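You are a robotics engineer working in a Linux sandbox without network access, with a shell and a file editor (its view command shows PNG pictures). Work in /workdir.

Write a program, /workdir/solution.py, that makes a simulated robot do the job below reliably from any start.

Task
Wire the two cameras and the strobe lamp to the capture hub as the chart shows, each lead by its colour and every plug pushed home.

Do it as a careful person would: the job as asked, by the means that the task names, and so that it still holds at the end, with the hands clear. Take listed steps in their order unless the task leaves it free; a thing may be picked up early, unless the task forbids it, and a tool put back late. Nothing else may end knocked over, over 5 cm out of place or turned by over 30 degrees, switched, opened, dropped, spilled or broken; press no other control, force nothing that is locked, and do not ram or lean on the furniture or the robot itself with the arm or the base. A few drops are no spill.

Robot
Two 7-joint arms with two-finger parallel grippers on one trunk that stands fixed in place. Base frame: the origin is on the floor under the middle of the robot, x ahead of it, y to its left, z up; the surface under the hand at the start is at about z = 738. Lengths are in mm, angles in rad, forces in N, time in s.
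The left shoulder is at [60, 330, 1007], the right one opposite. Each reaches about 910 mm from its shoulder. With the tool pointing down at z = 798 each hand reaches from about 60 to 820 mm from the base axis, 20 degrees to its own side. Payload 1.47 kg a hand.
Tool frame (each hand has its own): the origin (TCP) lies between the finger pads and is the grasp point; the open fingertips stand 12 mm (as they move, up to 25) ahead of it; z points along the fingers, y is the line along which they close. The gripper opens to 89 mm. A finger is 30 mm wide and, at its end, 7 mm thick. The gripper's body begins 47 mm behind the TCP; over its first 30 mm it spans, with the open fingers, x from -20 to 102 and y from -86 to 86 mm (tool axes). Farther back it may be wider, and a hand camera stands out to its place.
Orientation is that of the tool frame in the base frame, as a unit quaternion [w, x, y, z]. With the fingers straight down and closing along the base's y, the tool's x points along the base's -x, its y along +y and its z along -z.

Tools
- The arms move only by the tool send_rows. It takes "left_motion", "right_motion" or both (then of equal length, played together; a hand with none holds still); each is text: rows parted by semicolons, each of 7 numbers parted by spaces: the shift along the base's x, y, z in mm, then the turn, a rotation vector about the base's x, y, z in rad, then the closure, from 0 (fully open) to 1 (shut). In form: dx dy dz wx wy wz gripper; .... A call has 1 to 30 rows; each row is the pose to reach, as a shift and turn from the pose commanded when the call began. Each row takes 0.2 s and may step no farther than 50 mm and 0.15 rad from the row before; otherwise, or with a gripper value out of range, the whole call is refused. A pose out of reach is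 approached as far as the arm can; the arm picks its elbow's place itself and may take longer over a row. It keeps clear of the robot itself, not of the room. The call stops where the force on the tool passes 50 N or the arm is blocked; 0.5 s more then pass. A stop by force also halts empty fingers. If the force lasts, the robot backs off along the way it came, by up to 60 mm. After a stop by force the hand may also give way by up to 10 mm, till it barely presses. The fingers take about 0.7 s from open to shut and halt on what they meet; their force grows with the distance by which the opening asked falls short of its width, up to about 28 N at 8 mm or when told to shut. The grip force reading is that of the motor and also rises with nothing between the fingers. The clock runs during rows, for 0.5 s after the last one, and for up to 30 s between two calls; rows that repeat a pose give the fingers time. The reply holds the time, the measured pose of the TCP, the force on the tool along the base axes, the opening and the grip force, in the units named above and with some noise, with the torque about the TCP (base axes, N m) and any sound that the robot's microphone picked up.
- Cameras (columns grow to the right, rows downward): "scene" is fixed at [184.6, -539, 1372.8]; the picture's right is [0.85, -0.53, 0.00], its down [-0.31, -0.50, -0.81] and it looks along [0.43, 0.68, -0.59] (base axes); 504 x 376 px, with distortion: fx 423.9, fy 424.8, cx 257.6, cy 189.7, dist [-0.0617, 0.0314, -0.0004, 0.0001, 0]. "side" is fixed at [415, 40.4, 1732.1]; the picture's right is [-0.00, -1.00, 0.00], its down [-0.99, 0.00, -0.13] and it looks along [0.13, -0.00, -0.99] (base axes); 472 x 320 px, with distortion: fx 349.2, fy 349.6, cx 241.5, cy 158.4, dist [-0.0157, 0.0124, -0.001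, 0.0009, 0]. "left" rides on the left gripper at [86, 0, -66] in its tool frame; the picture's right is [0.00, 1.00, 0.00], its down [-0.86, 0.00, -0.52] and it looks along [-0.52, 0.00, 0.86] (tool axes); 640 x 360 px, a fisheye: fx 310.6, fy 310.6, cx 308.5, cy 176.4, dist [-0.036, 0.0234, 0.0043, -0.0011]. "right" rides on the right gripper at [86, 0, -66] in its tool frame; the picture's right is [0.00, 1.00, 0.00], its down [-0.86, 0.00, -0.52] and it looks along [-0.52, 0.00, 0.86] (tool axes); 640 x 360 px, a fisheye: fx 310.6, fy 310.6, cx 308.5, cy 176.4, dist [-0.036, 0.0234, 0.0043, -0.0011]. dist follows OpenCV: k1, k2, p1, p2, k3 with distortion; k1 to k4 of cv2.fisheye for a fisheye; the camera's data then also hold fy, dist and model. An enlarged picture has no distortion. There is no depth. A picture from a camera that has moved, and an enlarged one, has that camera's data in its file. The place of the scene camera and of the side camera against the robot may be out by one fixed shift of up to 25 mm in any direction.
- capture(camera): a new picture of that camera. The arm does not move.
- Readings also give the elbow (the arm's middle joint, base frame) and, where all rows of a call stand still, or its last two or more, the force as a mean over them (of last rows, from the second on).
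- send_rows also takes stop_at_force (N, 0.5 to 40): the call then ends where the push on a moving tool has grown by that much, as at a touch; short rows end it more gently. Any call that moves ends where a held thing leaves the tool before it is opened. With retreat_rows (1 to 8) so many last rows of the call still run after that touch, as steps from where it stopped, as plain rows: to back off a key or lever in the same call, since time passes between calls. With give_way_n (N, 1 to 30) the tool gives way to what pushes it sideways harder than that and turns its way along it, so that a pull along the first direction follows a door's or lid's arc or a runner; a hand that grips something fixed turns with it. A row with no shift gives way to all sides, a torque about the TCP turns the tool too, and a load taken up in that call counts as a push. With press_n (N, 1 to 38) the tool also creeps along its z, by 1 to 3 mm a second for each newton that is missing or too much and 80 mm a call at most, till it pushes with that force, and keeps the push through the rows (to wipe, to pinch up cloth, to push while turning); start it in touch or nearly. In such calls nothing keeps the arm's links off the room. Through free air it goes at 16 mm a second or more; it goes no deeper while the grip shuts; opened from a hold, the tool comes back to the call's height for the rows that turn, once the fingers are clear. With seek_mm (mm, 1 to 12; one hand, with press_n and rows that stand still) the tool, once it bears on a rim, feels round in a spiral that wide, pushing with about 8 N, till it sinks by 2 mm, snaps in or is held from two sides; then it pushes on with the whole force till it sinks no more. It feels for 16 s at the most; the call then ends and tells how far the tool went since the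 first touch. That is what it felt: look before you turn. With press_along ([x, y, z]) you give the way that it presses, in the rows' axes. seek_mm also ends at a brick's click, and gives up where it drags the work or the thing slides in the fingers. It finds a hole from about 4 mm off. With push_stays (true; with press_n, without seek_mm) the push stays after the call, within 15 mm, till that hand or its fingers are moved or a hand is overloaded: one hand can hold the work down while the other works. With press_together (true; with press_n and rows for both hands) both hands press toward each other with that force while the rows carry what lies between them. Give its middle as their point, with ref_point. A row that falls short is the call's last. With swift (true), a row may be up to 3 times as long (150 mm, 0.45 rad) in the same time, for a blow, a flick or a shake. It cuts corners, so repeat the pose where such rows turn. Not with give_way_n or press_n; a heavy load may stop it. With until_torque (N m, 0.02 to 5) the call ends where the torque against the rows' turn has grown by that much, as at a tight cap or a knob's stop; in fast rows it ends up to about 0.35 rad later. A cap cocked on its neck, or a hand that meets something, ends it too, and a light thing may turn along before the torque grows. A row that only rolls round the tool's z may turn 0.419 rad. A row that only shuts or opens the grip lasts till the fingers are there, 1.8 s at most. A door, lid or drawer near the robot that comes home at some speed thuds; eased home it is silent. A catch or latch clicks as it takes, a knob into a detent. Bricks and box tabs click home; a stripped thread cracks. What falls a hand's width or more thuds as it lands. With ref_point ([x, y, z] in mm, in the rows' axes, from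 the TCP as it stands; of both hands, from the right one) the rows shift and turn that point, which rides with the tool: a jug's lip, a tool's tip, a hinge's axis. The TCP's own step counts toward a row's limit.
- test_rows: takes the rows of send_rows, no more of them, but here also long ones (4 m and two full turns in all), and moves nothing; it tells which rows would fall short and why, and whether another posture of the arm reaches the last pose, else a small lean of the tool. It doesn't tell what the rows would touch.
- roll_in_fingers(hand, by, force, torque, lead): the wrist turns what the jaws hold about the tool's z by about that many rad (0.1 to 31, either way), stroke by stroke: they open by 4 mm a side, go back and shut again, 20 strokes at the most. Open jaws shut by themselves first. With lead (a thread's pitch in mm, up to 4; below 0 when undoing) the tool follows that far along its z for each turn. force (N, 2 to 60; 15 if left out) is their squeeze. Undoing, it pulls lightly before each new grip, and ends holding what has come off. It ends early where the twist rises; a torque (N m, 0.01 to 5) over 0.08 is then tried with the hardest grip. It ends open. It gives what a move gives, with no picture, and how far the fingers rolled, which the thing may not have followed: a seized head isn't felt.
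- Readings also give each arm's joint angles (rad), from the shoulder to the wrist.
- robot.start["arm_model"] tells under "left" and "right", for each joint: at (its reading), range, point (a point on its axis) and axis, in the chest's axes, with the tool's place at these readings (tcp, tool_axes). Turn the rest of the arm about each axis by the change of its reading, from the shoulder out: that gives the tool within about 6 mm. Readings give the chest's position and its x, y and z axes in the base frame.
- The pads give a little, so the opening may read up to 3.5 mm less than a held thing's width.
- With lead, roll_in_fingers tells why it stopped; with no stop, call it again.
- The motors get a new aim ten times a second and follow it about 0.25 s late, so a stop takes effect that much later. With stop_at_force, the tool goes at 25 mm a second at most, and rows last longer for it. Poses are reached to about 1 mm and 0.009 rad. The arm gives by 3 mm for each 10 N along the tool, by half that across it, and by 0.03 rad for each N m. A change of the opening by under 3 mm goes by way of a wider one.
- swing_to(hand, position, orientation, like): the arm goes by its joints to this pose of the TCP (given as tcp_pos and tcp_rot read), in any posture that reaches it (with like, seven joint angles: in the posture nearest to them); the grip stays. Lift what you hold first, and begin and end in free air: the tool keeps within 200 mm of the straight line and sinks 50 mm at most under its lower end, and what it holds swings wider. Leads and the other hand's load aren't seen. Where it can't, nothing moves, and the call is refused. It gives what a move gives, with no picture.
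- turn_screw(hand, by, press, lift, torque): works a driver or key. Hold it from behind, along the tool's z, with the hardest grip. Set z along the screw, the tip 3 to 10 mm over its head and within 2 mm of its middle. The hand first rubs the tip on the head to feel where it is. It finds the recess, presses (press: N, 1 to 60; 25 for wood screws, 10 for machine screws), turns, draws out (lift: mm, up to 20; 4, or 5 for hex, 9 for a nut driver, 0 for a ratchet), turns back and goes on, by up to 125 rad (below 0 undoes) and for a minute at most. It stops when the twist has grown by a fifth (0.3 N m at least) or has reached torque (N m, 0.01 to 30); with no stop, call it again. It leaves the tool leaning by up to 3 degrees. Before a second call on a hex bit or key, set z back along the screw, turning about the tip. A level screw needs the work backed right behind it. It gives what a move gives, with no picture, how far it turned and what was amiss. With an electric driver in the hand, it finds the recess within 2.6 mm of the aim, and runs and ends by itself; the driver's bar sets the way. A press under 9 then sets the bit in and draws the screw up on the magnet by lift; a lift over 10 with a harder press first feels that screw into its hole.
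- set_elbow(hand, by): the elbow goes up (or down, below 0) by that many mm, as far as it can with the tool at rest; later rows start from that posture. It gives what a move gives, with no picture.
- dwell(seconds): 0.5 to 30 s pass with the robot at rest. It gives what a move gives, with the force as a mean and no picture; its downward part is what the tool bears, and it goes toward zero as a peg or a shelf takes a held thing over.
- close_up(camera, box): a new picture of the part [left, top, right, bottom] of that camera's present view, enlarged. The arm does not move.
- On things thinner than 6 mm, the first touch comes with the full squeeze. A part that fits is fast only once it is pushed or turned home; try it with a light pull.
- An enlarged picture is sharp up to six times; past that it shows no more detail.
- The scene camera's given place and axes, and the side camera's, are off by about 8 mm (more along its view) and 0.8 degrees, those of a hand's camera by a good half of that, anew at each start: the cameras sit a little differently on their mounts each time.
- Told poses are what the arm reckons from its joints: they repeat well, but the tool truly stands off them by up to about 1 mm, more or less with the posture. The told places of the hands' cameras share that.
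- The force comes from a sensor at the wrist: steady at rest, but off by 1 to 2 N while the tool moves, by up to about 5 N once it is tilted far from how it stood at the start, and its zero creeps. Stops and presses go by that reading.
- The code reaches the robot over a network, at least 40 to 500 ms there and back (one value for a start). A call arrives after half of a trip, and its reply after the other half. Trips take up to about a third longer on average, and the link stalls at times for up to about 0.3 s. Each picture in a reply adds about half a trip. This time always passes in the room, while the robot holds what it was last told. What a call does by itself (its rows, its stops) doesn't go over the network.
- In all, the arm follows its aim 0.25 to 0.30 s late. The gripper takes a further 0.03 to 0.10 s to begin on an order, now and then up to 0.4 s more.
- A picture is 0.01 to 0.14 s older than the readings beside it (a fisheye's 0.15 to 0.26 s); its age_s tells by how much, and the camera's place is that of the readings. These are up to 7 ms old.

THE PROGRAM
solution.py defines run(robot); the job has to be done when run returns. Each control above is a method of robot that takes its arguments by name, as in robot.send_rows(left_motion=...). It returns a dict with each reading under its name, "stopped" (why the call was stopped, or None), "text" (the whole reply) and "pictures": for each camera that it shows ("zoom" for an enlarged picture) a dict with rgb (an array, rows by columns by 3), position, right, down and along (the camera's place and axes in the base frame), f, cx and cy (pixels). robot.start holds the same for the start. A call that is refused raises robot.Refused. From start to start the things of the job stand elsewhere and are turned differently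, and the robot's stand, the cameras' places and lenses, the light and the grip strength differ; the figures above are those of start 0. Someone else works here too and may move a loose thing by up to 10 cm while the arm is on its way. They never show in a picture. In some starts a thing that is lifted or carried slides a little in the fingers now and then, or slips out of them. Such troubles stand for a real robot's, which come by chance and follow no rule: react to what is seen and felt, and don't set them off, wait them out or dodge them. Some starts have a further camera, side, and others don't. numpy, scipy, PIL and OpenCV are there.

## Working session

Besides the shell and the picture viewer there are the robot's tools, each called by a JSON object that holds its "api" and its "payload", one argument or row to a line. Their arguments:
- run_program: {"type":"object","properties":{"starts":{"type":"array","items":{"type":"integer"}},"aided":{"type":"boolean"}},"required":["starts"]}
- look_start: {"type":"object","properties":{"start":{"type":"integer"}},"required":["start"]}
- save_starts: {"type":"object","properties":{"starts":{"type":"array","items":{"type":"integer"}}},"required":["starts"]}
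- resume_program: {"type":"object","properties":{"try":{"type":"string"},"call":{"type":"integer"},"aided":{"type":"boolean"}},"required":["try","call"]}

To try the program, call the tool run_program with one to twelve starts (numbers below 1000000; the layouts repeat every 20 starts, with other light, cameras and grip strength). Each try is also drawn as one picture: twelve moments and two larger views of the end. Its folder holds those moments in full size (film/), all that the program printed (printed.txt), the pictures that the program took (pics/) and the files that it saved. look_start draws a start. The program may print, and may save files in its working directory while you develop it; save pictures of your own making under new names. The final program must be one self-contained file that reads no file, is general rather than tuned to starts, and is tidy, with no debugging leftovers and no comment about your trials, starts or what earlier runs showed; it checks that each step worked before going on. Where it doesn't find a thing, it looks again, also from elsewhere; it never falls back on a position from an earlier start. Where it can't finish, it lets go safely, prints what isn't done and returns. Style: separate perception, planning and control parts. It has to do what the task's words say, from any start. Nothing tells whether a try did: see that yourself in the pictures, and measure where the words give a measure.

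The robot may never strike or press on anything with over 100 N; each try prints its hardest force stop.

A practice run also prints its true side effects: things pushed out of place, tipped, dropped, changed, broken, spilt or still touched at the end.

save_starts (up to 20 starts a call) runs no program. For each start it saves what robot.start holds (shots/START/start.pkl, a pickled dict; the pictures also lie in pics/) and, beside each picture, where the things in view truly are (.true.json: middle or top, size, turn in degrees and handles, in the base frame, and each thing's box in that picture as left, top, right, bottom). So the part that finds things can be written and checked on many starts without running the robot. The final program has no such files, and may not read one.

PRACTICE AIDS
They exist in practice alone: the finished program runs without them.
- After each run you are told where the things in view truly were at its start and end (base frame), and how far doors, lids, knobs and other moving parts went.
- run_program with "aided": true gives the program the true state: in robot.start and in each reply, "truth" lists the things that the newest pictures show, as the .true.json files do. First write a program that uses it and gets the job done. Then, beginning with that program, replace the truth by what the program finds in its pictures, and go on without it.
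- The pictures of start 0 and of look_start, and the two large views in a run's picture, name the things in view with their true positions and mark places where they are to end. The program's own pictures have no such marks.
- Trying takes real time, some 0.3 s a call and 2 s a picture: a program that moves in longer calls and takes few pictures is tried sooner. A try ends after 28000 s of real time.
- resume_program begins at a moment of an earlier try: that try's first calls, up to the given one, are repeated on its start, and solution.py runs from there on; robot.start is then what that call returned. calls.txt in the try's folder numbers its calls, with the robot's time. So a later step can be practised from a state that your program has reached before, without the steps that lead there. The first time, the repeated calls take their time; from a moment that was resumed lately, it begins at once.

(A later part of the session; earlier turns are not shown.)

{"api": "run_program", "payload": {
  "starts": [1000,1001,1002,1003,1004,1005,1006,1007,1008,1009]
}}

```text
start 1000: the program ran to its end; ended at 472 s after 262 calls; force stops 0; side effects: none; picture: runs/023_start1000/film.png
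truly, at the start (base frame, mm): red lead middle [475.0, 135.0, 743.0]; red plug middle [568.0, 175.0, 747.0], turned -82.0 degrees; red plug middle [576.0, 124.0, 747.0], turned -82.0 degrees; green lead middle [432.0, 259.0, 743.0]; green plug middle [534.0, 279.0, 747.0], turned -94.0 degrees; green plug middle [530.0, 227.0, 747.0], turned -94.0 degrees; blue lead middle [457.0, 49.0, 747.0]; blue plug middle [549.0, 77.0, 748.0], turned 113.0 degrees; blue plug middle [528.0, -8.0, 747.0], turned 47.0 degrees; orange lead middle [474.0, -195.0, 743.0]; orange plug middle [559.0, -137.0, 747.0], turned -70.0 degrees; orange plug middle [576.0, -186.0, 747.0], turned -70.0 degrees; yellow lead middle [501.0, -51.0, 743.0]; yellow plug middle [600.0, -32.0, 747.0], turned -94.0 degrees; yellow plug middle [597.0, -84.0, 747.0], turned -95.0 degrees; marker block middle [564.0, 455.0, 752.0], turned -96.0 degrees
truly, at the end (base frame, mm): red lead middle [564.0, 210.0, 761.0]; red plug middle [652.0, 297.0, 778.0], turned -90.0 degrees; red plug middle [652.0, 124.0, 778.0], turned -91.0 degrees; green lead middle [556.0, 211.0, 763.0]; green plug middle [654.0, 253.0, 778.0], turned -90.0 degrees; green plug middle [654.0, 168.0, 778.0], turned -90.0 degrees; blue lead middle [575.0, -36.0, 774.0]; blue plug middle [652.0, 36.0, 778.0], turned 90.0 degrees; blue plug middle [652.0, -92.0, 778.0], turned 89.0 degrees; orange lead middle [571.0, -31.0, 767.0]; orange plug middle [654.0, 80.0, 778.0], turned -89.0 degrees; orange plug middle [654.0, -136.0, 778.0], turned -90.0 degrees; yellow lead middle [570.0, -112.0, 764.0]; yellow plug middle [652.0, -8.0, 778.0], turned -89.0 degrees; yellow plug middle [652.0, -217.0, 778.0], turned -90.0 degrees; marker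 block middle [564.0, 455.0, 752.0], turned -96.0 degrees
all ten plugs are home

start 1001: the program ran to its end; ended at 518 s after 251 calls; force stops 0; side effects: none; picture: runs/023_start1001/film.png
truly, at the start (base frame, mm): red lead middle [347.0, 143.0, 743.0]; red plug middle [447.0, 157.0, 747.0], turned -97.0 degrees; red plug middle [441.0, 105.0, 747.0], turned -97.0 degrees; green lead middle [387.0, 276.0, 743.0]; green plug middle [486.0, 304.0, 747.0], turned -88.0 degrees; green plug middle [488.0, 252.0, 747.0], turned -88.0 degrees; blue lead middle [409.0, 71.0, 743.0]; blue plug middle [511.0, 87.0, 747.0], turned -99.0 degrees; blue plug middle [503.0, 36.0, 747.0], turned -99.0 degrees; orange lead middle [354.0, -206.0, 743.0]; orange plug middle [449.0, -166.0, 747.0], turned -82.0 degrees; orange plug middle [456.0, -218.0, 747.0], turned -82.0 degrees; yellow lead middle [380.0, -56.0, 743.0]; yellow plug middle [480.0, -37.0, 747.0], turned -94.0 degrees; yellow plug middle [476.0, -89.0, 747.0], turned -94.0 degrees; marker block middle [464.0, 455.0, 752.0], turned -96.0 degrees
truly, at the end (base frame, mm): red lead middle [464.0, 210.0, 761.0]; red plug middle [552.0, 297.0, 778.0], turned -90.0 degrees; red plug middle [552.0, 124.0, 778.0], turned -91.0 degrees; green lead middle [456.0, 211.0, 764.0]; green plug middle [554.0, 253.0, 778.0], turned -90.0 degrees; green plug middle [554.0, 168.0, 778.0], turned -90.0 degrees; blue lead middle [458.0, -32.0, 763.0]; blue plug middle [552.0, 36.0, 778.0], turned -90.0 degrees; blue plug middle [552.0, -93.0, 778.0], turned -90.0 degrees; orange lead middle [471.0, -28.0, 770.0]; orange plug middle [554.0, 80.0, 778.0], turned -90.0 degrees; orange plug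 middle [554.0, -137.0, 778.0], turned -90.0 degrees; yellow lead middle [470.0, -112.0, 765.0]; yellow plug middle [552.0, -8.0, 778.0], turned -90.0 degrees; yellow plug middle [552.0, -217.0, 778.0], turned -91.0 degrees; marker block middle [464.0, 455.0, 752.0], turned -96.0 degrees
all ten plugs are home

start 1002: the program ran to its end; ended at 568 s after 253 calls; force stops 0; side effects: none; picture: runs/023_start1002/film.png
truly, at the start (base frame, mm): red lead middle [338.0, 83.0, 743.0]; red plug middle [422.0, 113.0, 747.0], turned -89.0 degrees; red plug middle [447.0, 79.0, 747.0], turned -82.0 degrees; green lead middle [363.0, 185.0, 743.0]; green plug middle [449.0, 236.0, 747.0], turned -74.0 degrees; green plug middle [468.0, 189.0, 747.0], turned -76.0 degrees; blue lead middle [361.0, 11.0, 743.0]; blue plug middle [458.0, 43.0, 747.0], turned -86.0 degrees; blue plug middle [459.0, -8.0, 747.0], turned -87.0 degrees; orange lead middle [400.0, -276.0, 743.0]; orange plug middle [471.0, -201.0, 747.0], turned -58.0 degrees; orange plug middle [499.0, -245.0, 747.0], turned -58.0 degrees; yellow lead middle [388.0, -78.0, 743.0]; yellow plug middle [488.0, -66.0, 747.0], turned -98.0 degrees; yellow plug middle [481.0, -117.0, 747.0], turned -98.0 degrees; marker block middle [464.0, 405.0, 752.0], turned -96.0 degrees
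truly, at the end (base frame, mm): red lead middle [463.0, 161.0, 763.0]; red plug middle [552.0, 247.0, 778.0], turned -90.0 degrees; red plug middle [552.0, 74.0, 778.0], turned -91.0 degrees; green lead middle [456.0, 160.0, 765.0]; green plug middle [554.0, 203.0, 779.0], turned -90.0 degrees; green plug middle [554.0, 118.0, 778.0], turned -90.0 degrees; blue lead middle [459.0, -79.0, 761.0]; blue plug middle [552.0, -14.0, 778.0], turned -90.0 degrees; blue plug middle [552.0, -143.0, 778.0], turned -90.0 degrees; orange lead middle [471.0, -78.0, 769.0]; orange plug middle [554.0, 30.0, 778.0], turned -90.0 degrees; orange plug middle [554.0, -186.0, 778.0], turned -90.0 degrees; yellow lead middle [470.0, -162.0, 764.0]; yellow plug middle [552.0, -58.0, 779.0], turned -89.0 degrees; yellow plug middle [552.0, -267.0, 778.0], turned -90.0 degrees; marker block middle [464.0, 405.0, 752.0], turned -96.0 degrees
all ten plugs are home

start 1003: the program ran to its end; ended at 916 s after 448 calls; force stops 0; side effects: none; picture: runs/023_start1003/film.png
truly, at the start (base frame, mm): red lead middle [492.0, 139.0, 743.0]; red plug middle [591.0, 156.0, 747.0], turned -95.0 degrees; red plug middle [587.0, 105.0, 747.0], turned -95.0 degrees; green lead middle [553.0, 316.0, 743.0]; green plug middle [653.0, 295.0, 747.0], turned -116.0 degrees; green plug middle [630.0, 248.0, 747.0], turned -116.0 degrees; blue lead middle [548.0, 19.0, 743.0]; blue plug middle [640.0, 61.0, 747.0], turned -81.0 degrees; blue plug middle [648.0, 9.0, 747.0], turned -81.0 degrees; orange lead middle [550.0, -198.0, 743.0]; orange plug middle [653.0, -191.0, 747.0], turned -101.0 degrees; orange plug middle [643.0, -242.0, 747.0], turned -101.0 degrees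; yellow lead middle [537.0, -104.0, 747.0]; yellow plug middle [633.0, -79.0, 747.0], turned 112.0 degrees; yellow plug middle [621.0, -126.0, 748.0], turned 65.0 degrees; marker block middle [614.0, 455.0, 752.0], turned -96.0 degrees
truly, at the end (base frame, mm): red lead middle [613.0, 210.0, 762.0]; red plug middle [702.0, 297.0, 778.0], turned -90.0 degrees; red plug middle [702.0, 124.0, 778.0], turned -91.0 degrees; green lead middle [606.0, 211.0, 763.0]; green plug middle [704.0, 253.0, 778.0], turned -90.0 degrees; green plug middle [704.0, 168.0, 778.0], turned -90.0 degrees; blue lead middle [608.0, -29.0, 765.0]; blue plug middle [702.0, 36.0, 778.0], turned -90.0 degrees; blue plug middle [702.0, -93.0, 778.0], turned -90.0 degrees; orange lead middle [621.0, -24.0, 767.0]; orange plug middle [704.0, 80.0, 778.0], turned -90.0 degrees; orange plug middle [704.0, -136.0, 779.0], turned -90.0 degrees; yellow lead middle [621.0, -111.0, 770.0]; yellow plug middle [702.0, -216.0, 778.0], turned 89.0 degrees; yellow plug middle [702.0, -8.0, 778.0], turned 90.0 degrees; marker block middle [559.0, 555.0, 752.0], turned -6.0 degrees
all ten plugs are home

start 1004: the program ran to its end; ended at 493 s after 281 calls; force stops 0; side effects: none; picture: runs/023_start1004/film.png
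truly, at the start (base frame, mm): red lead middle [541.0, -14.0, 743.0]; red plug middle [641.0, 5.0, 747.0], turned -93.0 degrees; red plug middle [637.0, -46.0, 747.0], turned -94.0 degrees; green lead middle [498.0, 72.0, 743.0]; green plug middle [593.0, 112.0, 747.0], turned -77.0 degrees; green plug middle [600.0, 65.0, 747.0], turned -82.0 degrees; blue lead middle [546.0, -137.0, 743.0]; blue plug middle [638.0, -94.0, 747.0], turned -79.0 degrees; blue plug middle [647.0, -145.0, 747.0], turned -79.0 degrees; orange lead middle [502.0, -361.0, 743.0]; orange plug middle [599.0, -325.0, 747.0], turned -84.0 degrees; orange plug middle [604.0, -377.0, 747.0], turned -84.0 degrees; yellow lead middle [513.0, -257.0, 743.0]; yellow plug middle [599.0, -203.0, 747.0], turned -73.0 degrees; yellow plug middle [614.0, -252.0, 747.0], turned -73.0 degrees
truly, at the end (base frame, mm): red lead middle [614.0, 60.0, 760.0]; red plug middle [702.0, 147.0, 778.0], turned -90.0 degrees; red plug middle [702.0, -26.0, 778.0], turned -91.0 degrees; green lead middle [606.0, 60.0, 762.0]; green plug middle [704.0, 103.0, 778.0], turned -90.0 degrees; green plug middle [704.0, 18.0, 778.0], turned -90.0 degrees; blue lead middle [609.0, -179.0, 762.0]; blue plug middle [702.0, -114.0, 778.0], turned -90.0 degrees; blue plug middle [702.0, -243.0, 778.0], turned -90.0 degrees; orange lead middle [621.0, -178.0, 769.0]; orange plug middle [704.0, -70.0, 778.0], turned -90.0 degrees; orange plug middle [704.0, -287.0, 778.0], turned -90.0 degrees; yellow lead middle [620.0, -262.0, 763.0]; yellow plug middle [702.0, -158.0, 778.0], turned -89.0 degrees; yellow plug middle [702.0, -367.0, 778.0], turned -90.0 degrees; marker block middle [559.0, 405.0, 752.0], turned -6.0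 degrees
all ten plugs are home

start 1005: the program ran to its end; ended at 531 s after 264 calls; force stops 0; side effects: none; picture: runs/023_start1005/film.png
truly, at the start (base frame, mm): red lead middle [500.0, 44.0, 744.0]; red plug middle [575.0, 111.0, 747.0], turned -62.0 degrees; red plug middle [600.0, 66.0, 747.0], turned -64.0 degrees; green lead middle [476.0, 183.0, 743.0]; green plug middle [567.0, 232.0, 747.0], turned -76.0 degrees; green plug middle [579.0, 181.0, 747.0], turned -76.0 degrees; blue lead middle [507.0, -9.0, 744.0]; blue plug middle [603.0, 22.0, 748.0], turned -89.0 degrees; blue plug middle [607.0, -33.0, 747.0], turned -88.0 degrees; orange lead middle [463.0, -216.0, 743.0]; orange plug middle [566.0, -223.0, 747.0], turned -109.0 degrees; orange plug middle [549.0, -272.0, 747.0], turned -109.0 degrees; yellow lead middle [500.0, -120.0, 743.0]; yellow plug middle [599.0, -98.0, 747.0], turned -92.0 degrees; yellow plug middle [597.0, -150.0, 747.0], turned -92.0 degrees
truly, at the end (base frame, mm): red lead middle [581.0, 129.0, 770.0]; red plug middle [652.0, 247.0, 778.0], turned -90.0 degrees; red plug middle [652.0, 74.0, 778.0], turned -89.0 degrees; green lead middle [555.0, 161.0, 768.0]; green plug middle [654.0, 203.0, 778.0], turned -90.0 degrees; green plug middle [654.0, 118.0, 778.0], turned -90.0 degrees; blue lead middle [581.0, -38.0, 769.0]; blue plug middle [652.0, -13.0, 778.0], turned -91.0 degrees; blue plug middle [652.0, -142.0, 778.0], turned -93.0 degrees; orange lead middle [571.0, -78.0, 770.0]; orange plug middle [654.0, 30.0, 778.0], turned -90.0 degrees; orange plug middle [654.0, -186.0, 778.0], turned -90.0 degrees; yellow lead middle [570.0, -162.0, 763.0]; yellow plug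 middle [652.0, -58.0, 778.0], turned -89.0 degrees; yellow plug middle [652.0, -267.0, 778.0], turned -91.0 degrees; marker block middle [509.0, 505.0, 752.0], turned -6.0 degrees
all ten plugs are home

start 1006: the program ran to its end; ended at 513 s after 295 calls; force stops 0; side effects: none; picture: runs/023_start1006/film.png
truly, at the start (base frame, mm): red lead middle [473.0, 120.0, 743.0]; red plug middle [574.0, 122.0, 747.0], turned -104.0 degrees; red plug middle [562.0, 72.0, 747.0], turned -104.0 degrees; green lead middle [497.0, 209.0, 743.0]; green plug middle [583.0, 266.0, 747.0], turned -71.0 degrees; green plug middle [599.0, 217.0, 747.0], turned -71.0 degrees; blue lead middle [490.0, -46.0, 743.0]; blue plug middle [572.0, 16.0, 747.0], turned -66.0 degrees; blue plug middle [588.0, -32.0, 747.0], turned -68.0 degrees; orange lead middle [474.0, -206.0, 743.0]; orange plug middle [576.0, -191.0, 747.0], turned -97.0 degrees; orange plug middle [570.0, -243.0, 747.0], turned -97.0 degrees; yellow lead middle [470.0, -114.0, 744.0]; yellow plug middle [569.0, -99.0, 748.0], turned -94.0 degrees; yellow plug middle [566.0, -150.0, 747.0], turned -98.0 degrees; marker block middle [564.0, 405.0, 752.0], turned -96.0 degrees
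truly, at the end (base frame, mm): red lead middle [563.0, 160.0, 761.0]; red plug middle [652.0, 247.0, 778.0], turned -90.0 degrees; red plug middle [652.0, 74.0, 778.0], turned -91.0 degrees; green lead middle [556.0, 160.0, 763.0]; green plug middle [654.0, 203.0, 778.0], turned -90.0 degrees; green plug middle [654.0, 118.0, 778.0], turned -90.0 degrees; blue lead middle [558.0, -79.0, 764.0]; blue plug middle [652.0, -14.0, 778.0], turned -90.0 degrees; blue plug middle [652.0, -143.0, 778.0], turned -90.0 degrees; orange lead middle [571.0, -78.0, 770.0]; orange plug middle [654.0, 30.0, 778.0], turned -90.0 degrees; orange plug middle [654.0, -186.0, 778.0], turned -90.0 degrees; yellow lead middle [570.0, -162.0, 765.0]; yellow plug middle [652.0, -58.0, 778.0], turned -89.0 degrees; yellow plug middle [652.0, -267.0, 778.0], turned -90.0 degrees; marker block middle [509.0, 505.0, 752.0], turned -6.0 degrees
all ten plugs are home

start 1007: the program ran to its end; ended at 482 s after 247 calls; force stops 0; side effects: none; picture: runs/023_start1007/film.png
truly, at the start (base frame, mm): red lead middle [390.0, 23.0, 743.0]; red plug middle [490.0, 36.0, 747.0], turned -98.0 degrees; red plug middle [483.0, -15.0, 747.0], turned -98.0 degrees; green lead middle [369.0, 127.0, 743.0]; green plug middle [471.0, 142.0, 747.0], turned -97.0 degrees; green plug middle [466.0, 90.0, 747.0], turned -97.0 degrees; blue lead middle [351.0, -105.0, 743.0]; blue plug middle [447.0, -74.0, 747.0], turned -87.0 degrees; blue plug middle [450.0, -126.0, 747.0], turned -87.0 degrees; orange lead middle [391.0, -326.0, 743.0]; orange plug middle [490.0, -298.0, 747.0], turned -89.0 degrees; orange plug middle [491.0, -350.0, 747.0], turned -89.0 degrees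; yellow lead middle [325.0, -214.0, 743.0]; yellow plug middle [422.0, -185.0, 747.0], turned -88.0 degrees; yellow plug middle [424.0, -236.0, 747.0], turned -88.0 degrees; marker block middle [464.0, 305.0, 752.0], turned -96.0 degrees
truly, at the end (base frame, mm): red lead middle [464.0, 60.0, 761.0]; red plug middle [552.0, 147.0, 778.0], turned -90.0 degrees; red plug middle [552.0, -26.0, 778.0], turned -90.0 degrees; green lead middle [456.0, 61.0, 763.0]; green plug middle [554.0, 103.0, 778.0], turned -90.0 degrees; green plug middle [554.0, 18.0, 778.0], turned -90.0 degrees; blue lead middle [458.0, -179.0, 764.0]; blue plug middle [552.0, -114.0, 778.0], turned -90.0 degrees; blue plug middle [552.0, -243.0, 778.0], turned -90.0 degrees; orange lead middle [471.0, -178.0, 770.0]; orange plug middle [554.0, -70.0, 778.0], turned -90.0 degrees; orange plug middle [554.0, -287.0, 778.0], turned -90.0 degrees; yellow lead middle [470.0, -262.0, 765.0]; yellow plug middle [552.0, -158.0, 778.0], turned -90.0 degrees; yellow plug middle [552.0, -367.0, 778.0], turned -90.0 degrees; marker block middle [409.0, 405.0, 752.0], turned -6.0 degrees
all ten plugs are home

start 1008: the program ran to its end; ended at 520 s after 247 calls; force stops 0; side effects: none; picture: runs/023_start1008/film.png
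truly, at the start (base frame, mm): red lead middle [452.0, 41.0, 743.0]; red plug middle [525.0, 112.0, 747.0], turned -60.0 degrees; red plug middle [550.0, 66.0, 747.0], turned -61.0 degrees; green lead middle [422.0, 232.0, 743.0]; green plug middle [523.0, 214.0, 747.0], turned -115.0 degrees; green plug middle [501.0, 167.0, 747.0], turned -115.0 degrees; blue lead middle [406.0, -12.0, 744.0]; blue plug middle [505.0, 3.0, 748.0], turned -94.0 degrees; blue plug middle [501.0, -49.0, 747.0], turned -98.0 degrees; orange lead middle [458.0, -210.0, 743.0]; orange plug middle [561.0, -200.0, 747.0], turned -99.0 degrees; orange plug middle [552.0, -252.0, 747.0], turned -99.0 degrees; yellow lead middle [431.0, -105.0, 743.0]; yellow plug middle [532.0, -93.0, 747.0], turned -98.0 degrees; yellow plug middle [525.0, -144.0, 747.0], turned -98.0 degrees; marker block middle [514.0, 405.0, 752.0], turned -96.0 degrees
truly, at the end (base frame, mm): red lead middle [513.0, 160.0, 762.0]; red plug middle [602.0, 247.0, 778.0], turned -90.0 degrees; red plug middle [602.0, 75.0, 778.0], turned -91.0 degrees; green lead middle [506.0, 161.0, 764.0]; green plug middle [604.0, 203.0, 779.0], turned -90.0 degrees; green plug middle [604.0, 118.0, 778.0], turned -90.0 degrees; blue lead middle [508.0, -79.0, 764.0]; blue plug middle [602.0, -14.0, 778.0], turned -90.0 degrees; blue plug middle [602.0, -143.0, 778.0], turned -90.0 degrees; orange lead middle [521.0, -78.0, 770.0]; orange plug middle [604.0, 30.0, 778.0], turned -89.0 degrees; orange plug middle [604.0, -187.0, 779.0], turned -90.0 degrees; yellow lead middle [520.0, -162.0, 765.0]; yellow plug middle [602.0, -58.0, 779.0], turned -89.0 degrees; yellow plug middle [602.0, -267.0, 778.0], turned -90.0 degrees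; marker block middle [459.0, 505.0, 752.0], turned -6.0 degrees
all ten plugs are home

start 1009: the program ran to its end; ended at 520 s after 268 calls; force stops 0; side effects: none; picture: runs/023_start1009/film.png
truly, at the start (base frame, mm): red lead middle [385.0, 131.0, 744.0]; red plug middle [484.0, 133.0, 747.0], turned -104.0 degrees; red plug middle [476.0, 81.0, 747.0], turned -104.0 degrees; green lead middle [368.0, 198.0, 744.0]; green plug middle [455.0, 255.0, 747.0], turned -70.0 degrees; green plug middle [470.0, 205.0, 747.0], turned -71.0 degrees; blue lead middle [366.0, -16.0, 743.0]; blue plug middle [457.0, 27.0, 747.0], turned -79.0 degrees; blue plug middle [467.0, -24.0, 747.0], turned -79.0 degrees; orange lead middle [363.0, -241.0, 743.0]; orange plug middle [453.0, -191.0, 747.0], turned -75.0 degrees; orange plug middle [466.0, -241.0, 747.0], turned -75.0 degrees; yellow lead middle [339.0, -96.0, 743.0]; yellow plug middle [437.0, -68.0, 747.0], turned -89.0 degrees; yellow plug middle [438.0, -120.0, 747.0], turned -89.0 degrees; marker block middle [464.0, 405.0, 752.0], turned -96.0 degrees
truly, at the end (base frame, mm): red lead middle [464.0, 160.0, 760.0]; red plug middle [552.0, 247.0, 778.0], turned -90.0 degrees; red plug middle [552.0, 75.0, 778.0], turned -91.0 degrees; green lead middle [456.0, 161.0, 764.0]; green plug middle [554.0, 203.0, 779.0], turned -90.0 degrees; green plug middle [554.0, 118.0, 778.0], turned -90.0 degrees; blue lead middle [458.0, -79.0, 764.0]; blue plug middle [552.0, -14.0, 778.0], turned -90.0 degrees; blue plug middle [552.0, -143.0, 778.0], turned -90.0 degrees; orange lead middle [471.0, -78.0, 770.0]; orange plug middle [554.0, 30.0, 778.0], turned -90.0 degrees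; orange plug middle [554.0, -186.0, 778.0], turned -90.0 degrees; yellow lead middle [470.0, -162.0, 765.0]; yellow plug middle [552.0, -58.0, 779.0], turned -89.0 degrees; yellow plug middle [552.0, -267.0, 778.0], turned -90.0 degrees; marker block middle [464.0, 405.0, 752.0], turned -96.0 degrees
all ten plugs are home
```

View /workdir/runs/023_start1003/film.png

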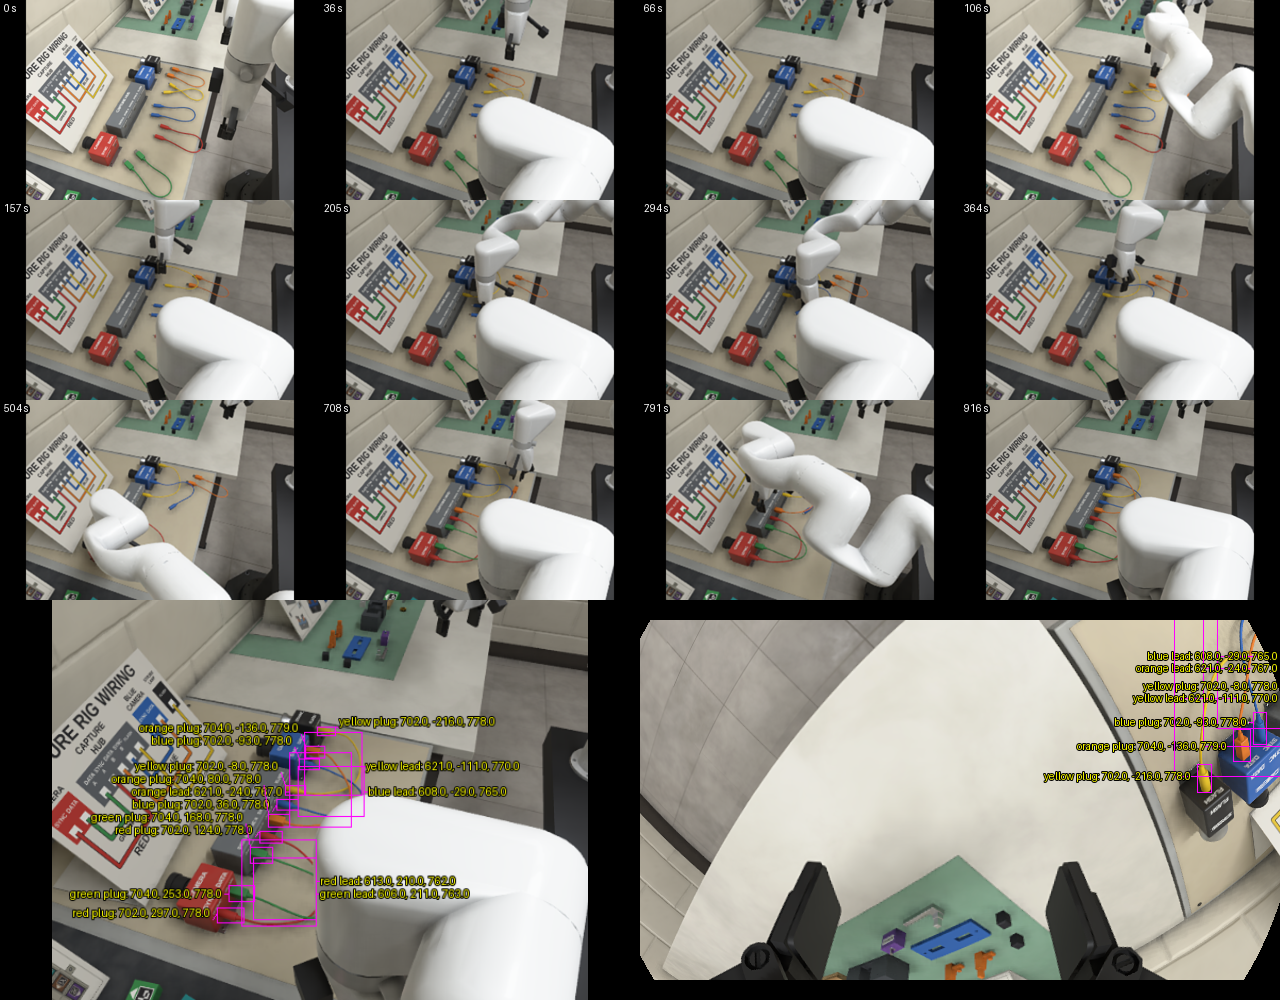

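View /workdir/runs/023_start1005/film.png

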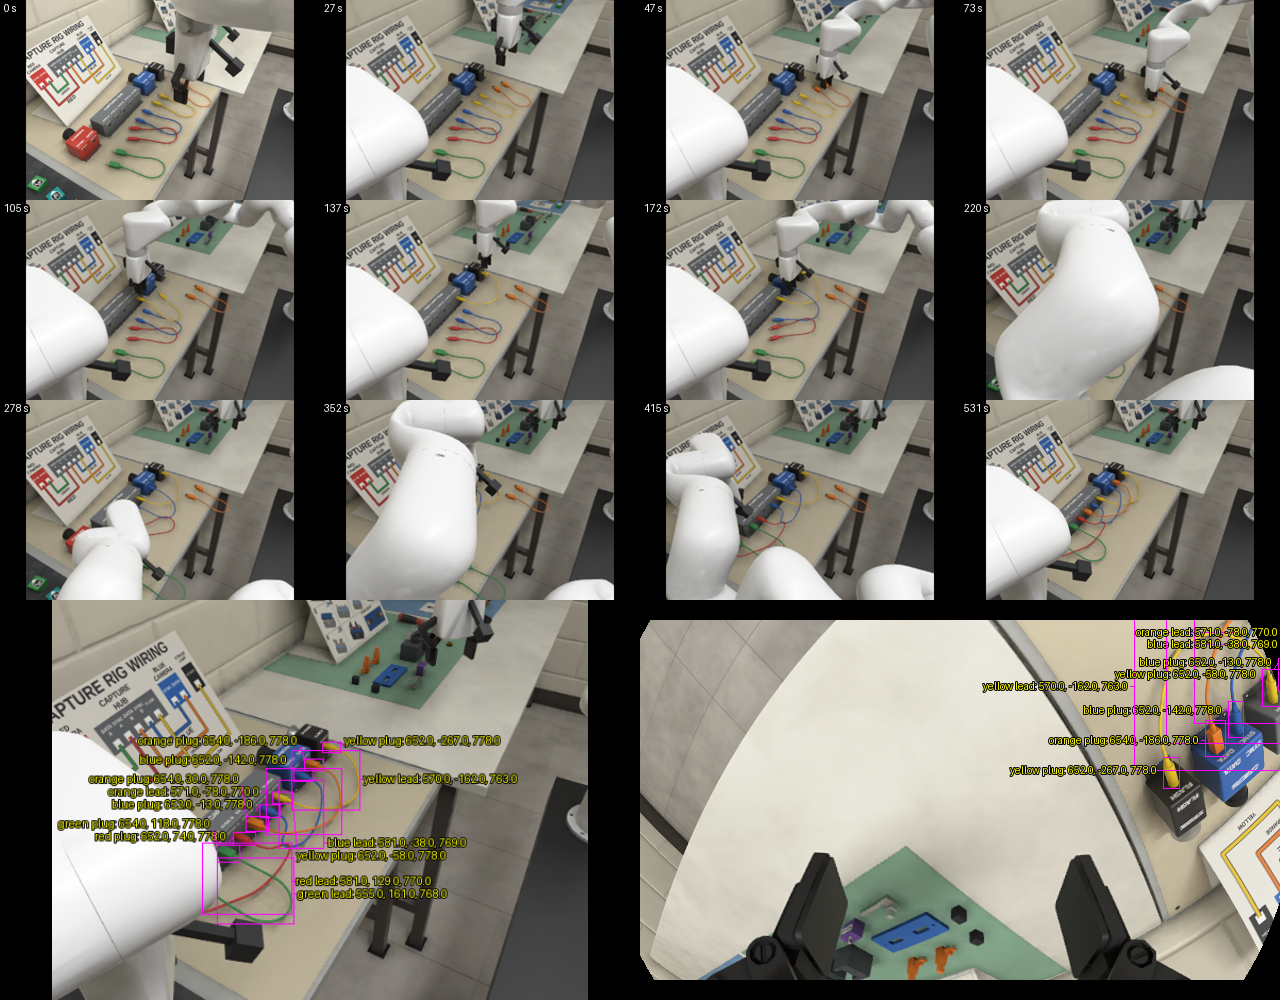

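```bash
cd /workdir/runs/023_start1003; ls; cat printed.txt; wc -l calls.txt; head -c 1500 calls.txt; echo; ls pics | wc -l
```

```text
calls.txt
film
film.png
pics
printed.txt
solution.py
all ten plugs are home
448 calls.txt
1 1.9 s send_rows
2 5.8 s swing_to
3 8.4 s send_rows
4 13.3 s swing_to
5 14.8 s send_rows
6 18.0 s send_rows
7 18.4 s close_up
8 20.4 s send_rows
9 20.8 s close_up
10 22.9 s send_rows
11 23.3 s close_up
12 25.1 s send_rows
13 25.4 s close_up
14 27.8 s send_rows
15 28.1 s capture
16 30.2 s send_rows
17 32.0 s send_rows
18 33.8 s send_rows
19 36.4 s send_rows
20 36.7 s capture
21 41.9 s send_rows
22 42.3 s close_up
23 45.2 s send_rows
24 48.7 s send_rows
25 50.2 s send_rows
26 56.7 s send_rows
27 58.6 s send_rows
28 60.8 s send_rows
29 61.2 s capture
30 66.3 s send_rows
31 69.6 s send_rows
32 69.9 s close_up
33 72.8 s send_rows
34 73.1 s close_up
35 75.2 s send_rows
36 75.7 s close_up
37 77.4 s send_rows
38 77.8 s close_up
39 80.6 s send_rows
40 81.0 s close_up
41 83.4 s send_rows
42 83.7 s capture
43 85.8 s send_rows
44 88.2 s send_rows
45 90.1 s send_rows
46 93.5 s send_rows
47 93.9 s close_up
48 96.1 s send_rows
49 99.6 s send_rows
50 100.9 s send_rows
51 104.0 s send_rows
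52 105.9 s send_rows
53 109.9 s send_rows
54 112.8 s send_rows
55 113.2 s capture
56 116.5 s send_rows
57 116.8 s capture
58 119.5 s close_up
59 121.9 s send_rows
60 122.2 s close_up
61 124.5 s send_rows
62 128.0 s send_rows
63 129.3 s send_rows
64 139.6 s send_rows
65 140.0 s close_up
66 143.8 s send_rows
67 145.6 s send_rows
68 147.7 s send_rows
69 148.9 s send_rows
70 149.2 s close_up
71 151.8 s send_rows
72 152.3 s capture
73 156.7 s send_rows
74 157.1 s close_up
75 159.2 s send_rows
76 162.7 s send_ro
288
```

```bash
cd /workdir; cat dev/ortho.py | head -50; ls runs/023_start1003/pics | grep -v json | grep -v zoom | tr '\n' ' '
```

```text
from off import *
L={0:(668,80),1:(568,80),2:(568,28),3:(718,80),4:(718,-70),5:(668,28),6:(668,28),7:(568,-70),8:(618,28),9:(568,28),10:(618,80),11:(668,28),12:(668,-20),13:(618,80),14:(618,80),15:(668,28),16:(618,-70),17:(668,80),18:(718,-20),19:(618,-70)}
def tile(f,px=1.3):
    face,hub=L[int(re.search(r'start(\d+)',f).group(1))%20]
    v=View(load(f))
    c=np.clip(v.told.at[1],hub-130,hub+70)
    im=v.sample(v.rgb,level_grid(np.arange(face+30,face-270,-px),np.arange(c+235,c-235,-px),747.))
    im=np.uint8(im).copy()
    for x in (-100,-150,-200): cv2.line(im,(0,int((30-x)/px)),(8,int((30-x)/px)),(255,0,255),1)
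    for y in range(-300,301,100): cv2.putText(im,str(y),(int((c+235-hub-y)/px)-8,10),0,0.3,(255,255,255),1)
    cv2.putText(im,f.split('/')[-3][4:]+' '+os.path.basename(f)[:3],(5,im.shape[0]-6),0,0.45,(255,0,255),1); return im
def surveys(run):
    fs=sorted(glob.glob(f'/workdir/runs/{run}/pics/*_right.png')+glob.glob(f'/workdir/runs/{run}/pics/*_left.png'))
    return [f for f in fs if not os.path.basename(f).startswith('000')]
if __name__=='__main__':
    T=[]
    for a in sys.argv[1:]:
        run,_,sl=a.partition('@')
        fs=surveys(run)
        T+=[tile(f) for f in (eval(f'fs[{sl}]') if ':' in sl else [fs[i] for i in eval(f'[{sl}]')] if sl else fs)]
    save(T,4)
000_left.png 000_right.png 000_scene.png 000_side.png 019_right.png 026_right.png 038_right.png 054_left.png 072_right.png 074_right.png 093_right.png 110_right.png 127_right.png 147_right.png 164_right.png 180_right.png 197_right.png 213_right.png 229_right.png 247_left.png 257_left.png 266_left.png 269_left.png 284_left.png 302_left.png 317_left.png 334_right.png 352_right.png 375_right.png 392_right.png 442_right.png 460_right.png 
```

```bash
cd /workdir/dev; python3 ortho.py 023_start1003@4:16; cp ../tmp/m.png ../tmp/m1.png; python3 ortho.py 023_start1003@16:28; cp ../tmp/m.png ../tmp/m2.png
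```

```text
(no output)
```

View /workdir/tmp/m1.png

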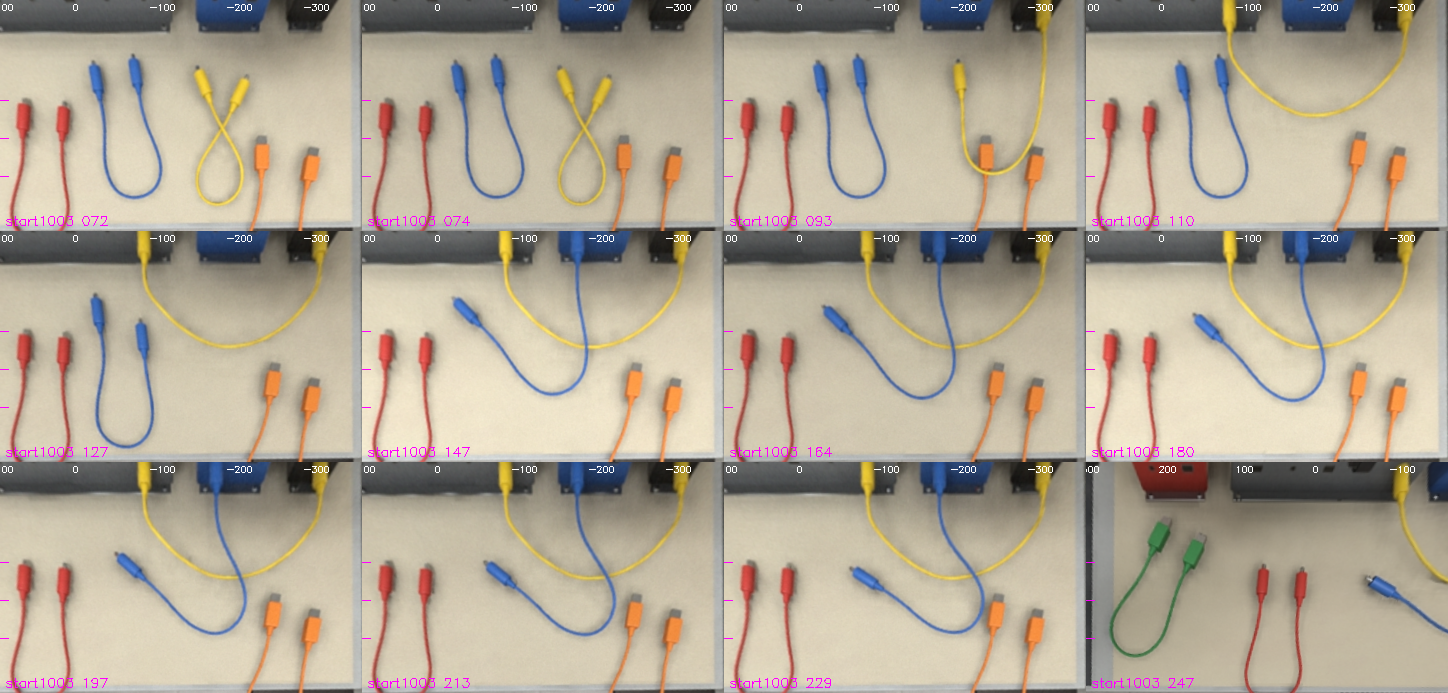

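View /workdir/tmp/m2.png

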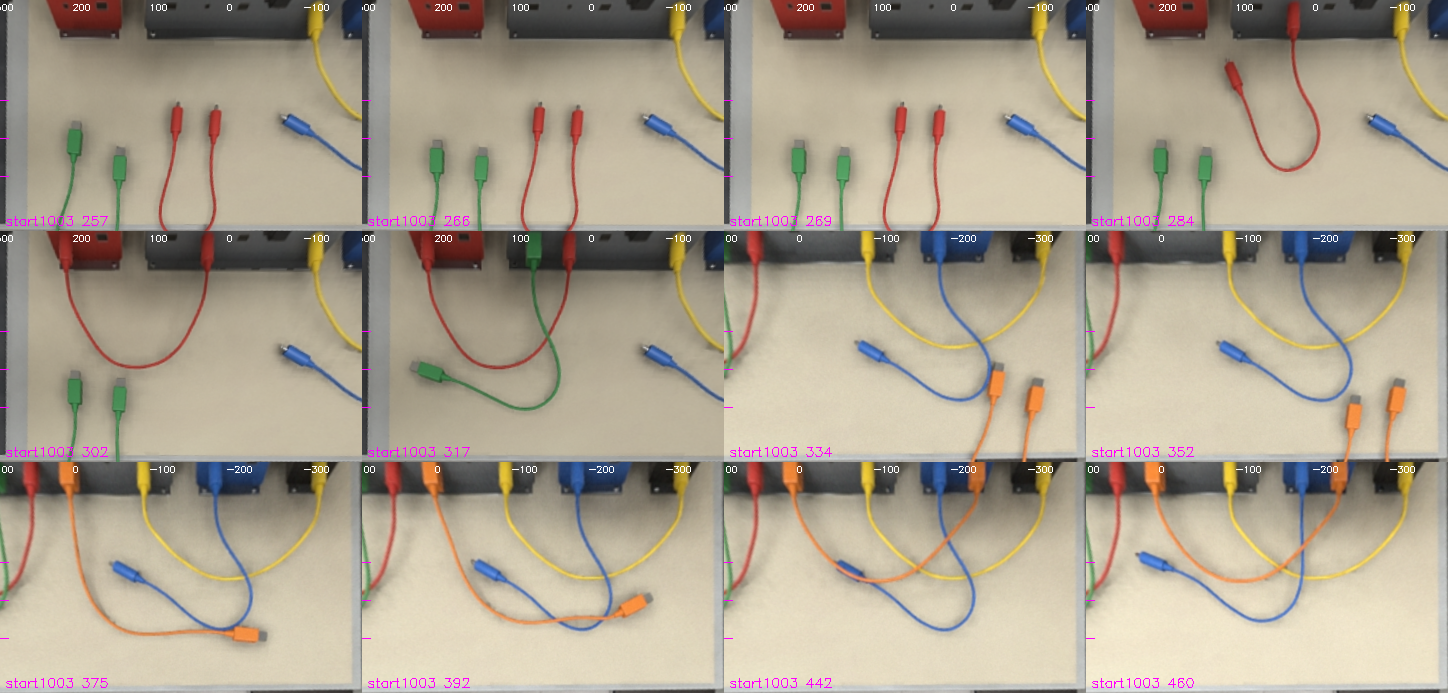

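```bash
cd /workdir/dev; cat off.py; cat dbg.py; cat build.sh; cat final.sh; cat short.sh; grep -n "note(\|keep(" p*.py; ls ../runs/023_start1003/pics | grep -v json | sed -n '145,185p' | tr '\n' ' '; sed -n 128,175p ../runs/023_start1003/calls.txt | tr '\n' ';'
```

```text
"""offline helpers"""
import json,glob,pickle,sys,time,os,re
exec(open('/workdir/dev/p1_base.py').read()+open('/workdir/dev/p2_see.py').read())
for _f in ('p3_plan.py',):
    if os.path.exists('/workdir/dev/'+_f): exec(open('/workdir/dev/'+_f).read())
np.set_printoptions(suppress=True,precision=2,linewidth=200)
def load(f):
    d=json.load(open(f[:-4]+'.json')); d['rgb']=cv2.imread(f)[:,:,::-1].copy(); return d
def draw(view,pose,kind,im=None,col=(255,0,255)):
    im=np.uint8(view.rgb).copy() if im is None else im
    for u in view.project(pose.place(outline(view,pose,kind)[0])): cv2.circle(im,tuple(int(round(x*4)) for x in u),4,col,-1,cv2.LINE_AA,2)
    return im
def save(tiles,cols,name='m',w=None):
    tiles=[np.uint8(t) for t in tiles]
    if w: tiles=[cv2.resize(t,(w,int(w*t.shape[0]/t.shape[1])),interpolation=cv2.INTER_AREA) for t in tiles]
    H=max(t.shape[0] for t in tiles); W=max(t.shape[1] for t in tiles)
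    out=np.zeros((H*((len(tiles)+cols-1)//cols),W*cols,3),np.uint8)
    for i,t in enumerate(tiles): out[i//cols*H:i//cols*H+t.shape[0],i%cols*W:i%cols*W+t.shape[1]]=t
    cv2.imwrite(f'/workdir/tmp/{name}.png',out[:,:,::-1])
def note(*a): print(*a)
def pic(run,n): return load(glob.glob(f'/workdir/runs/{run}/pics/{n:03d}_*.png')[0])


np.set_printoptions(suppress=True, precision=1, linewidth=250)
_N = [0]


def note(*words):
    with open("log.txt", "a") as f:
        print(*[round(float(w), 2) if isinstance(w, float) else w for w in words], file=f)


def describe(g):
    return g and f"back {g.back} p {g.pitch:.2f} open {g.opening:.0f} lev {g.level} land {g.land and np.round(g.land)}"


def keep(view, cl, plug, cable, g, colour):
    im = np.uint8(view.rgb).copy()
    im2 = np.zeros_like(im)
    for u, a, b in zip(view.project(cl.places + 7 * UP), cl.tops, cl.low):
        cv2.circle(im2, tuple(map(int, u)), 3, (int(b * 18), 0, int(a * 5.5)), -1)
    for i in (im, im2):
        for u in view.project(np.vstack([cable, plug.place(outline(view, plug, LEADS[colour])[0])])):
            cv2.circle(i, tuple(map(int, u)), 2, (255, 255, 255), -1)
        for sh, h, col in ([((0, 0), g.opening / 2, (255, 255, 255))] + ([(g.land, 0, (0, 255, 255))] if g.land else [])) if g else []:
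            for s in (-1, 1):
                cv2.polylines(i, [np.int32(view.project(g.spot.moved(*sh).place([[-16, s * h, 2], [16, s * h, 2], [16, s * (h + 6.5), 2], [-16, s * (h + 6.5), 2]])))], True, col, 2)
    _N[0] += 1
    cv2.imwrite(f"clutter{_N[0]:02d}_{colour}.png", cv2.resize(np.hstack([im, im2])[..., ::-1], None, fx=0.5, fy=0.5, interpolation=cv2.INTER_AREA))
cd /workdir/dev; cat p1_base.py p2_see.py p3_plan.py p4_act.py $@ > ../solution.py; python3 -m py_compile ../solution.py && wc -l ../solution.py
cd /workdir/dev
python3 - <<'PY'
import re
text = "".join(open(f).read() for f in ("p1_base.py", "p2_see.py", "p3_plan.py", "p4_act.py"))
text = "".join(l for l in text.splitlines(True) if not re.match(r"\s*(note|keep)\(", l))
text = re.sub(r"\n{4,}", "\n\n\n", text).rstrip() + "\n"
open("../solution.py", "w").write(text)
PY
python3 -m py_compile ../solution.py && wc -l ../solution.py && python3 undef.py ../solution.py | grep -v "unused local"
#!/bin/sh
# compact view of a run's log
for r in "$@"; do echo "== $r: $(wc -l < /workdir/runs/$r/calls.txt) calls; $(tail -1 /workdir/runs/$r/printed.txt)"; python3 /workdir/dev/short.py /workdir/runs/$r/log.txt; done
p2_see.py:334:    note("   seat", socket.local(plug.at), np.degrees(plug.angles()), round(share, 2))
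p2_see.py:438:    note("   strands", np.array(breaks) * 1e5)
p4_act.py:101:                note("   halt", str(self.reading["stopped"])[:70], miss, self.force, [l[:150] for l in self.reading["text"].split("\n") if "reach" in l])
p4_act.py:110:            note("elbow", self.hand, np.array(self.joints))
p4_act.py:116:            note("swing", self.hand, np.array(self.joints))
p4_act.py:236:                note("table", arm.hand, spot, arm.pose.at, arm.force)
p4_act.py:245:        note("rig", arm.hand, [len(s[1]) for s in sightings], arm.mount[:3], np.degrees(arm.mount[3:]), arm.row.at, np.degrees(arm.row.angles()[0]))
p4_act.py:282:            note("FIND", colour, [(arm.row.local(p.at)[:2].round(), round(np.degrees(p.angles()[0]))) for p in plugs])
p4_act.py:295:        note("CROSSED", colour, strands and upper_strand(view, colour, strands))
p4_act.py:323:            note(" study", name, ":", hand, arm.row.local(plug.at) + [0, 0, 38], np.degrees(plug.angles()), round(share, 2), "skew", choice and choice[2], describe(grasp), cost)
p4_act.py:324:            keep(views[0], clutter, plug, cable, grasp, colour)
p4_act.py:346:        note(" down", miss, arm.force)
p4_act.py:351:        note(" closed", arm.width, arm.force)
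p4_act.py:363:        note(" dragged", arm.row.local(goal.spot.at), arm.pose.at - goal.hand().at, arm.width)
p4_act.py:391:        note(" carried", arrived, arm.width, arm.force, np.array(arm.joints))
p4_act.py:413:        note(" held", held.at, seen and seen.at, seen and np.degrees(seen.angles()), "socket", None if centre is None else socket.local(centre))
p4_act.py:429:            note(" guarded", -target.local((arm.pose * held).at), arm.force, arm.snapped)
p4_act.py:433:                note(" sought", -target.local((arm.pose * held).at), arm.force, arm.reading["text"][-300:].replace("\n", " "))
p4_act.py:446:            note(" pushed", (seat.at - arm.pose.at) @ ahead, arm.force, arm.snapped)
p4_act.py:504:            note("inspect", name, ":", plug and -plug.at[0], plug and np.degrees(plug.angles()[0]), self.seats.get(name))
p4_act.py:551:                note("TROUBLE", trouble)
128 268.0 s send_rows;129 269.4 s send_rows;130 271.5 s send_rows;131 273.5 s send_rows;132 275.7 s send_rows;133 276.1 s capture;134 280.1 s send_rows;135 280.5 s close_up;136 282.7 s send_rows;137 283.0 s close_up;138 285.0 s send_rows;139 285.4 s close_up;140 287.2 s send_rows;141 287.6 s close_up;142 290.1 s send_rows;143 293.6 s send_rows;144 294.9 s send_rows;145 296.9 s send_rows;146 298.9 s send_rows;147 301.1 s send_rows;148 301.5 s capture;149 305.4 s send_rows;150 305.8 s close_up;151 308.0 s send_rows;152 308.4 s close_up;153 310.3 s send_rows;154 310.6 s close_up;155 312.6 s send_rows;156 313.0 s close_up;157 315.6 s send_rows;158 319.1 s send_rows;159 320.5 s send_rows;160 322.7 s send_rows;161 324.5 s send_rows;162 327.0 s send_rows;163 327.3 s capture;164 331.4 s send_rows;165 331.7 s close_up;166 333.9 s send_rows;167 334.3 s close_up;168 336.2 s send_rows;169 336.6 s close_up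;170 338.4 s send_rows;171 338.7 s close_up;172 341.2 s send_rows;173 344.7 s send_rows;174 346.2 s send_rows;175 348.2 s send_rows;
```

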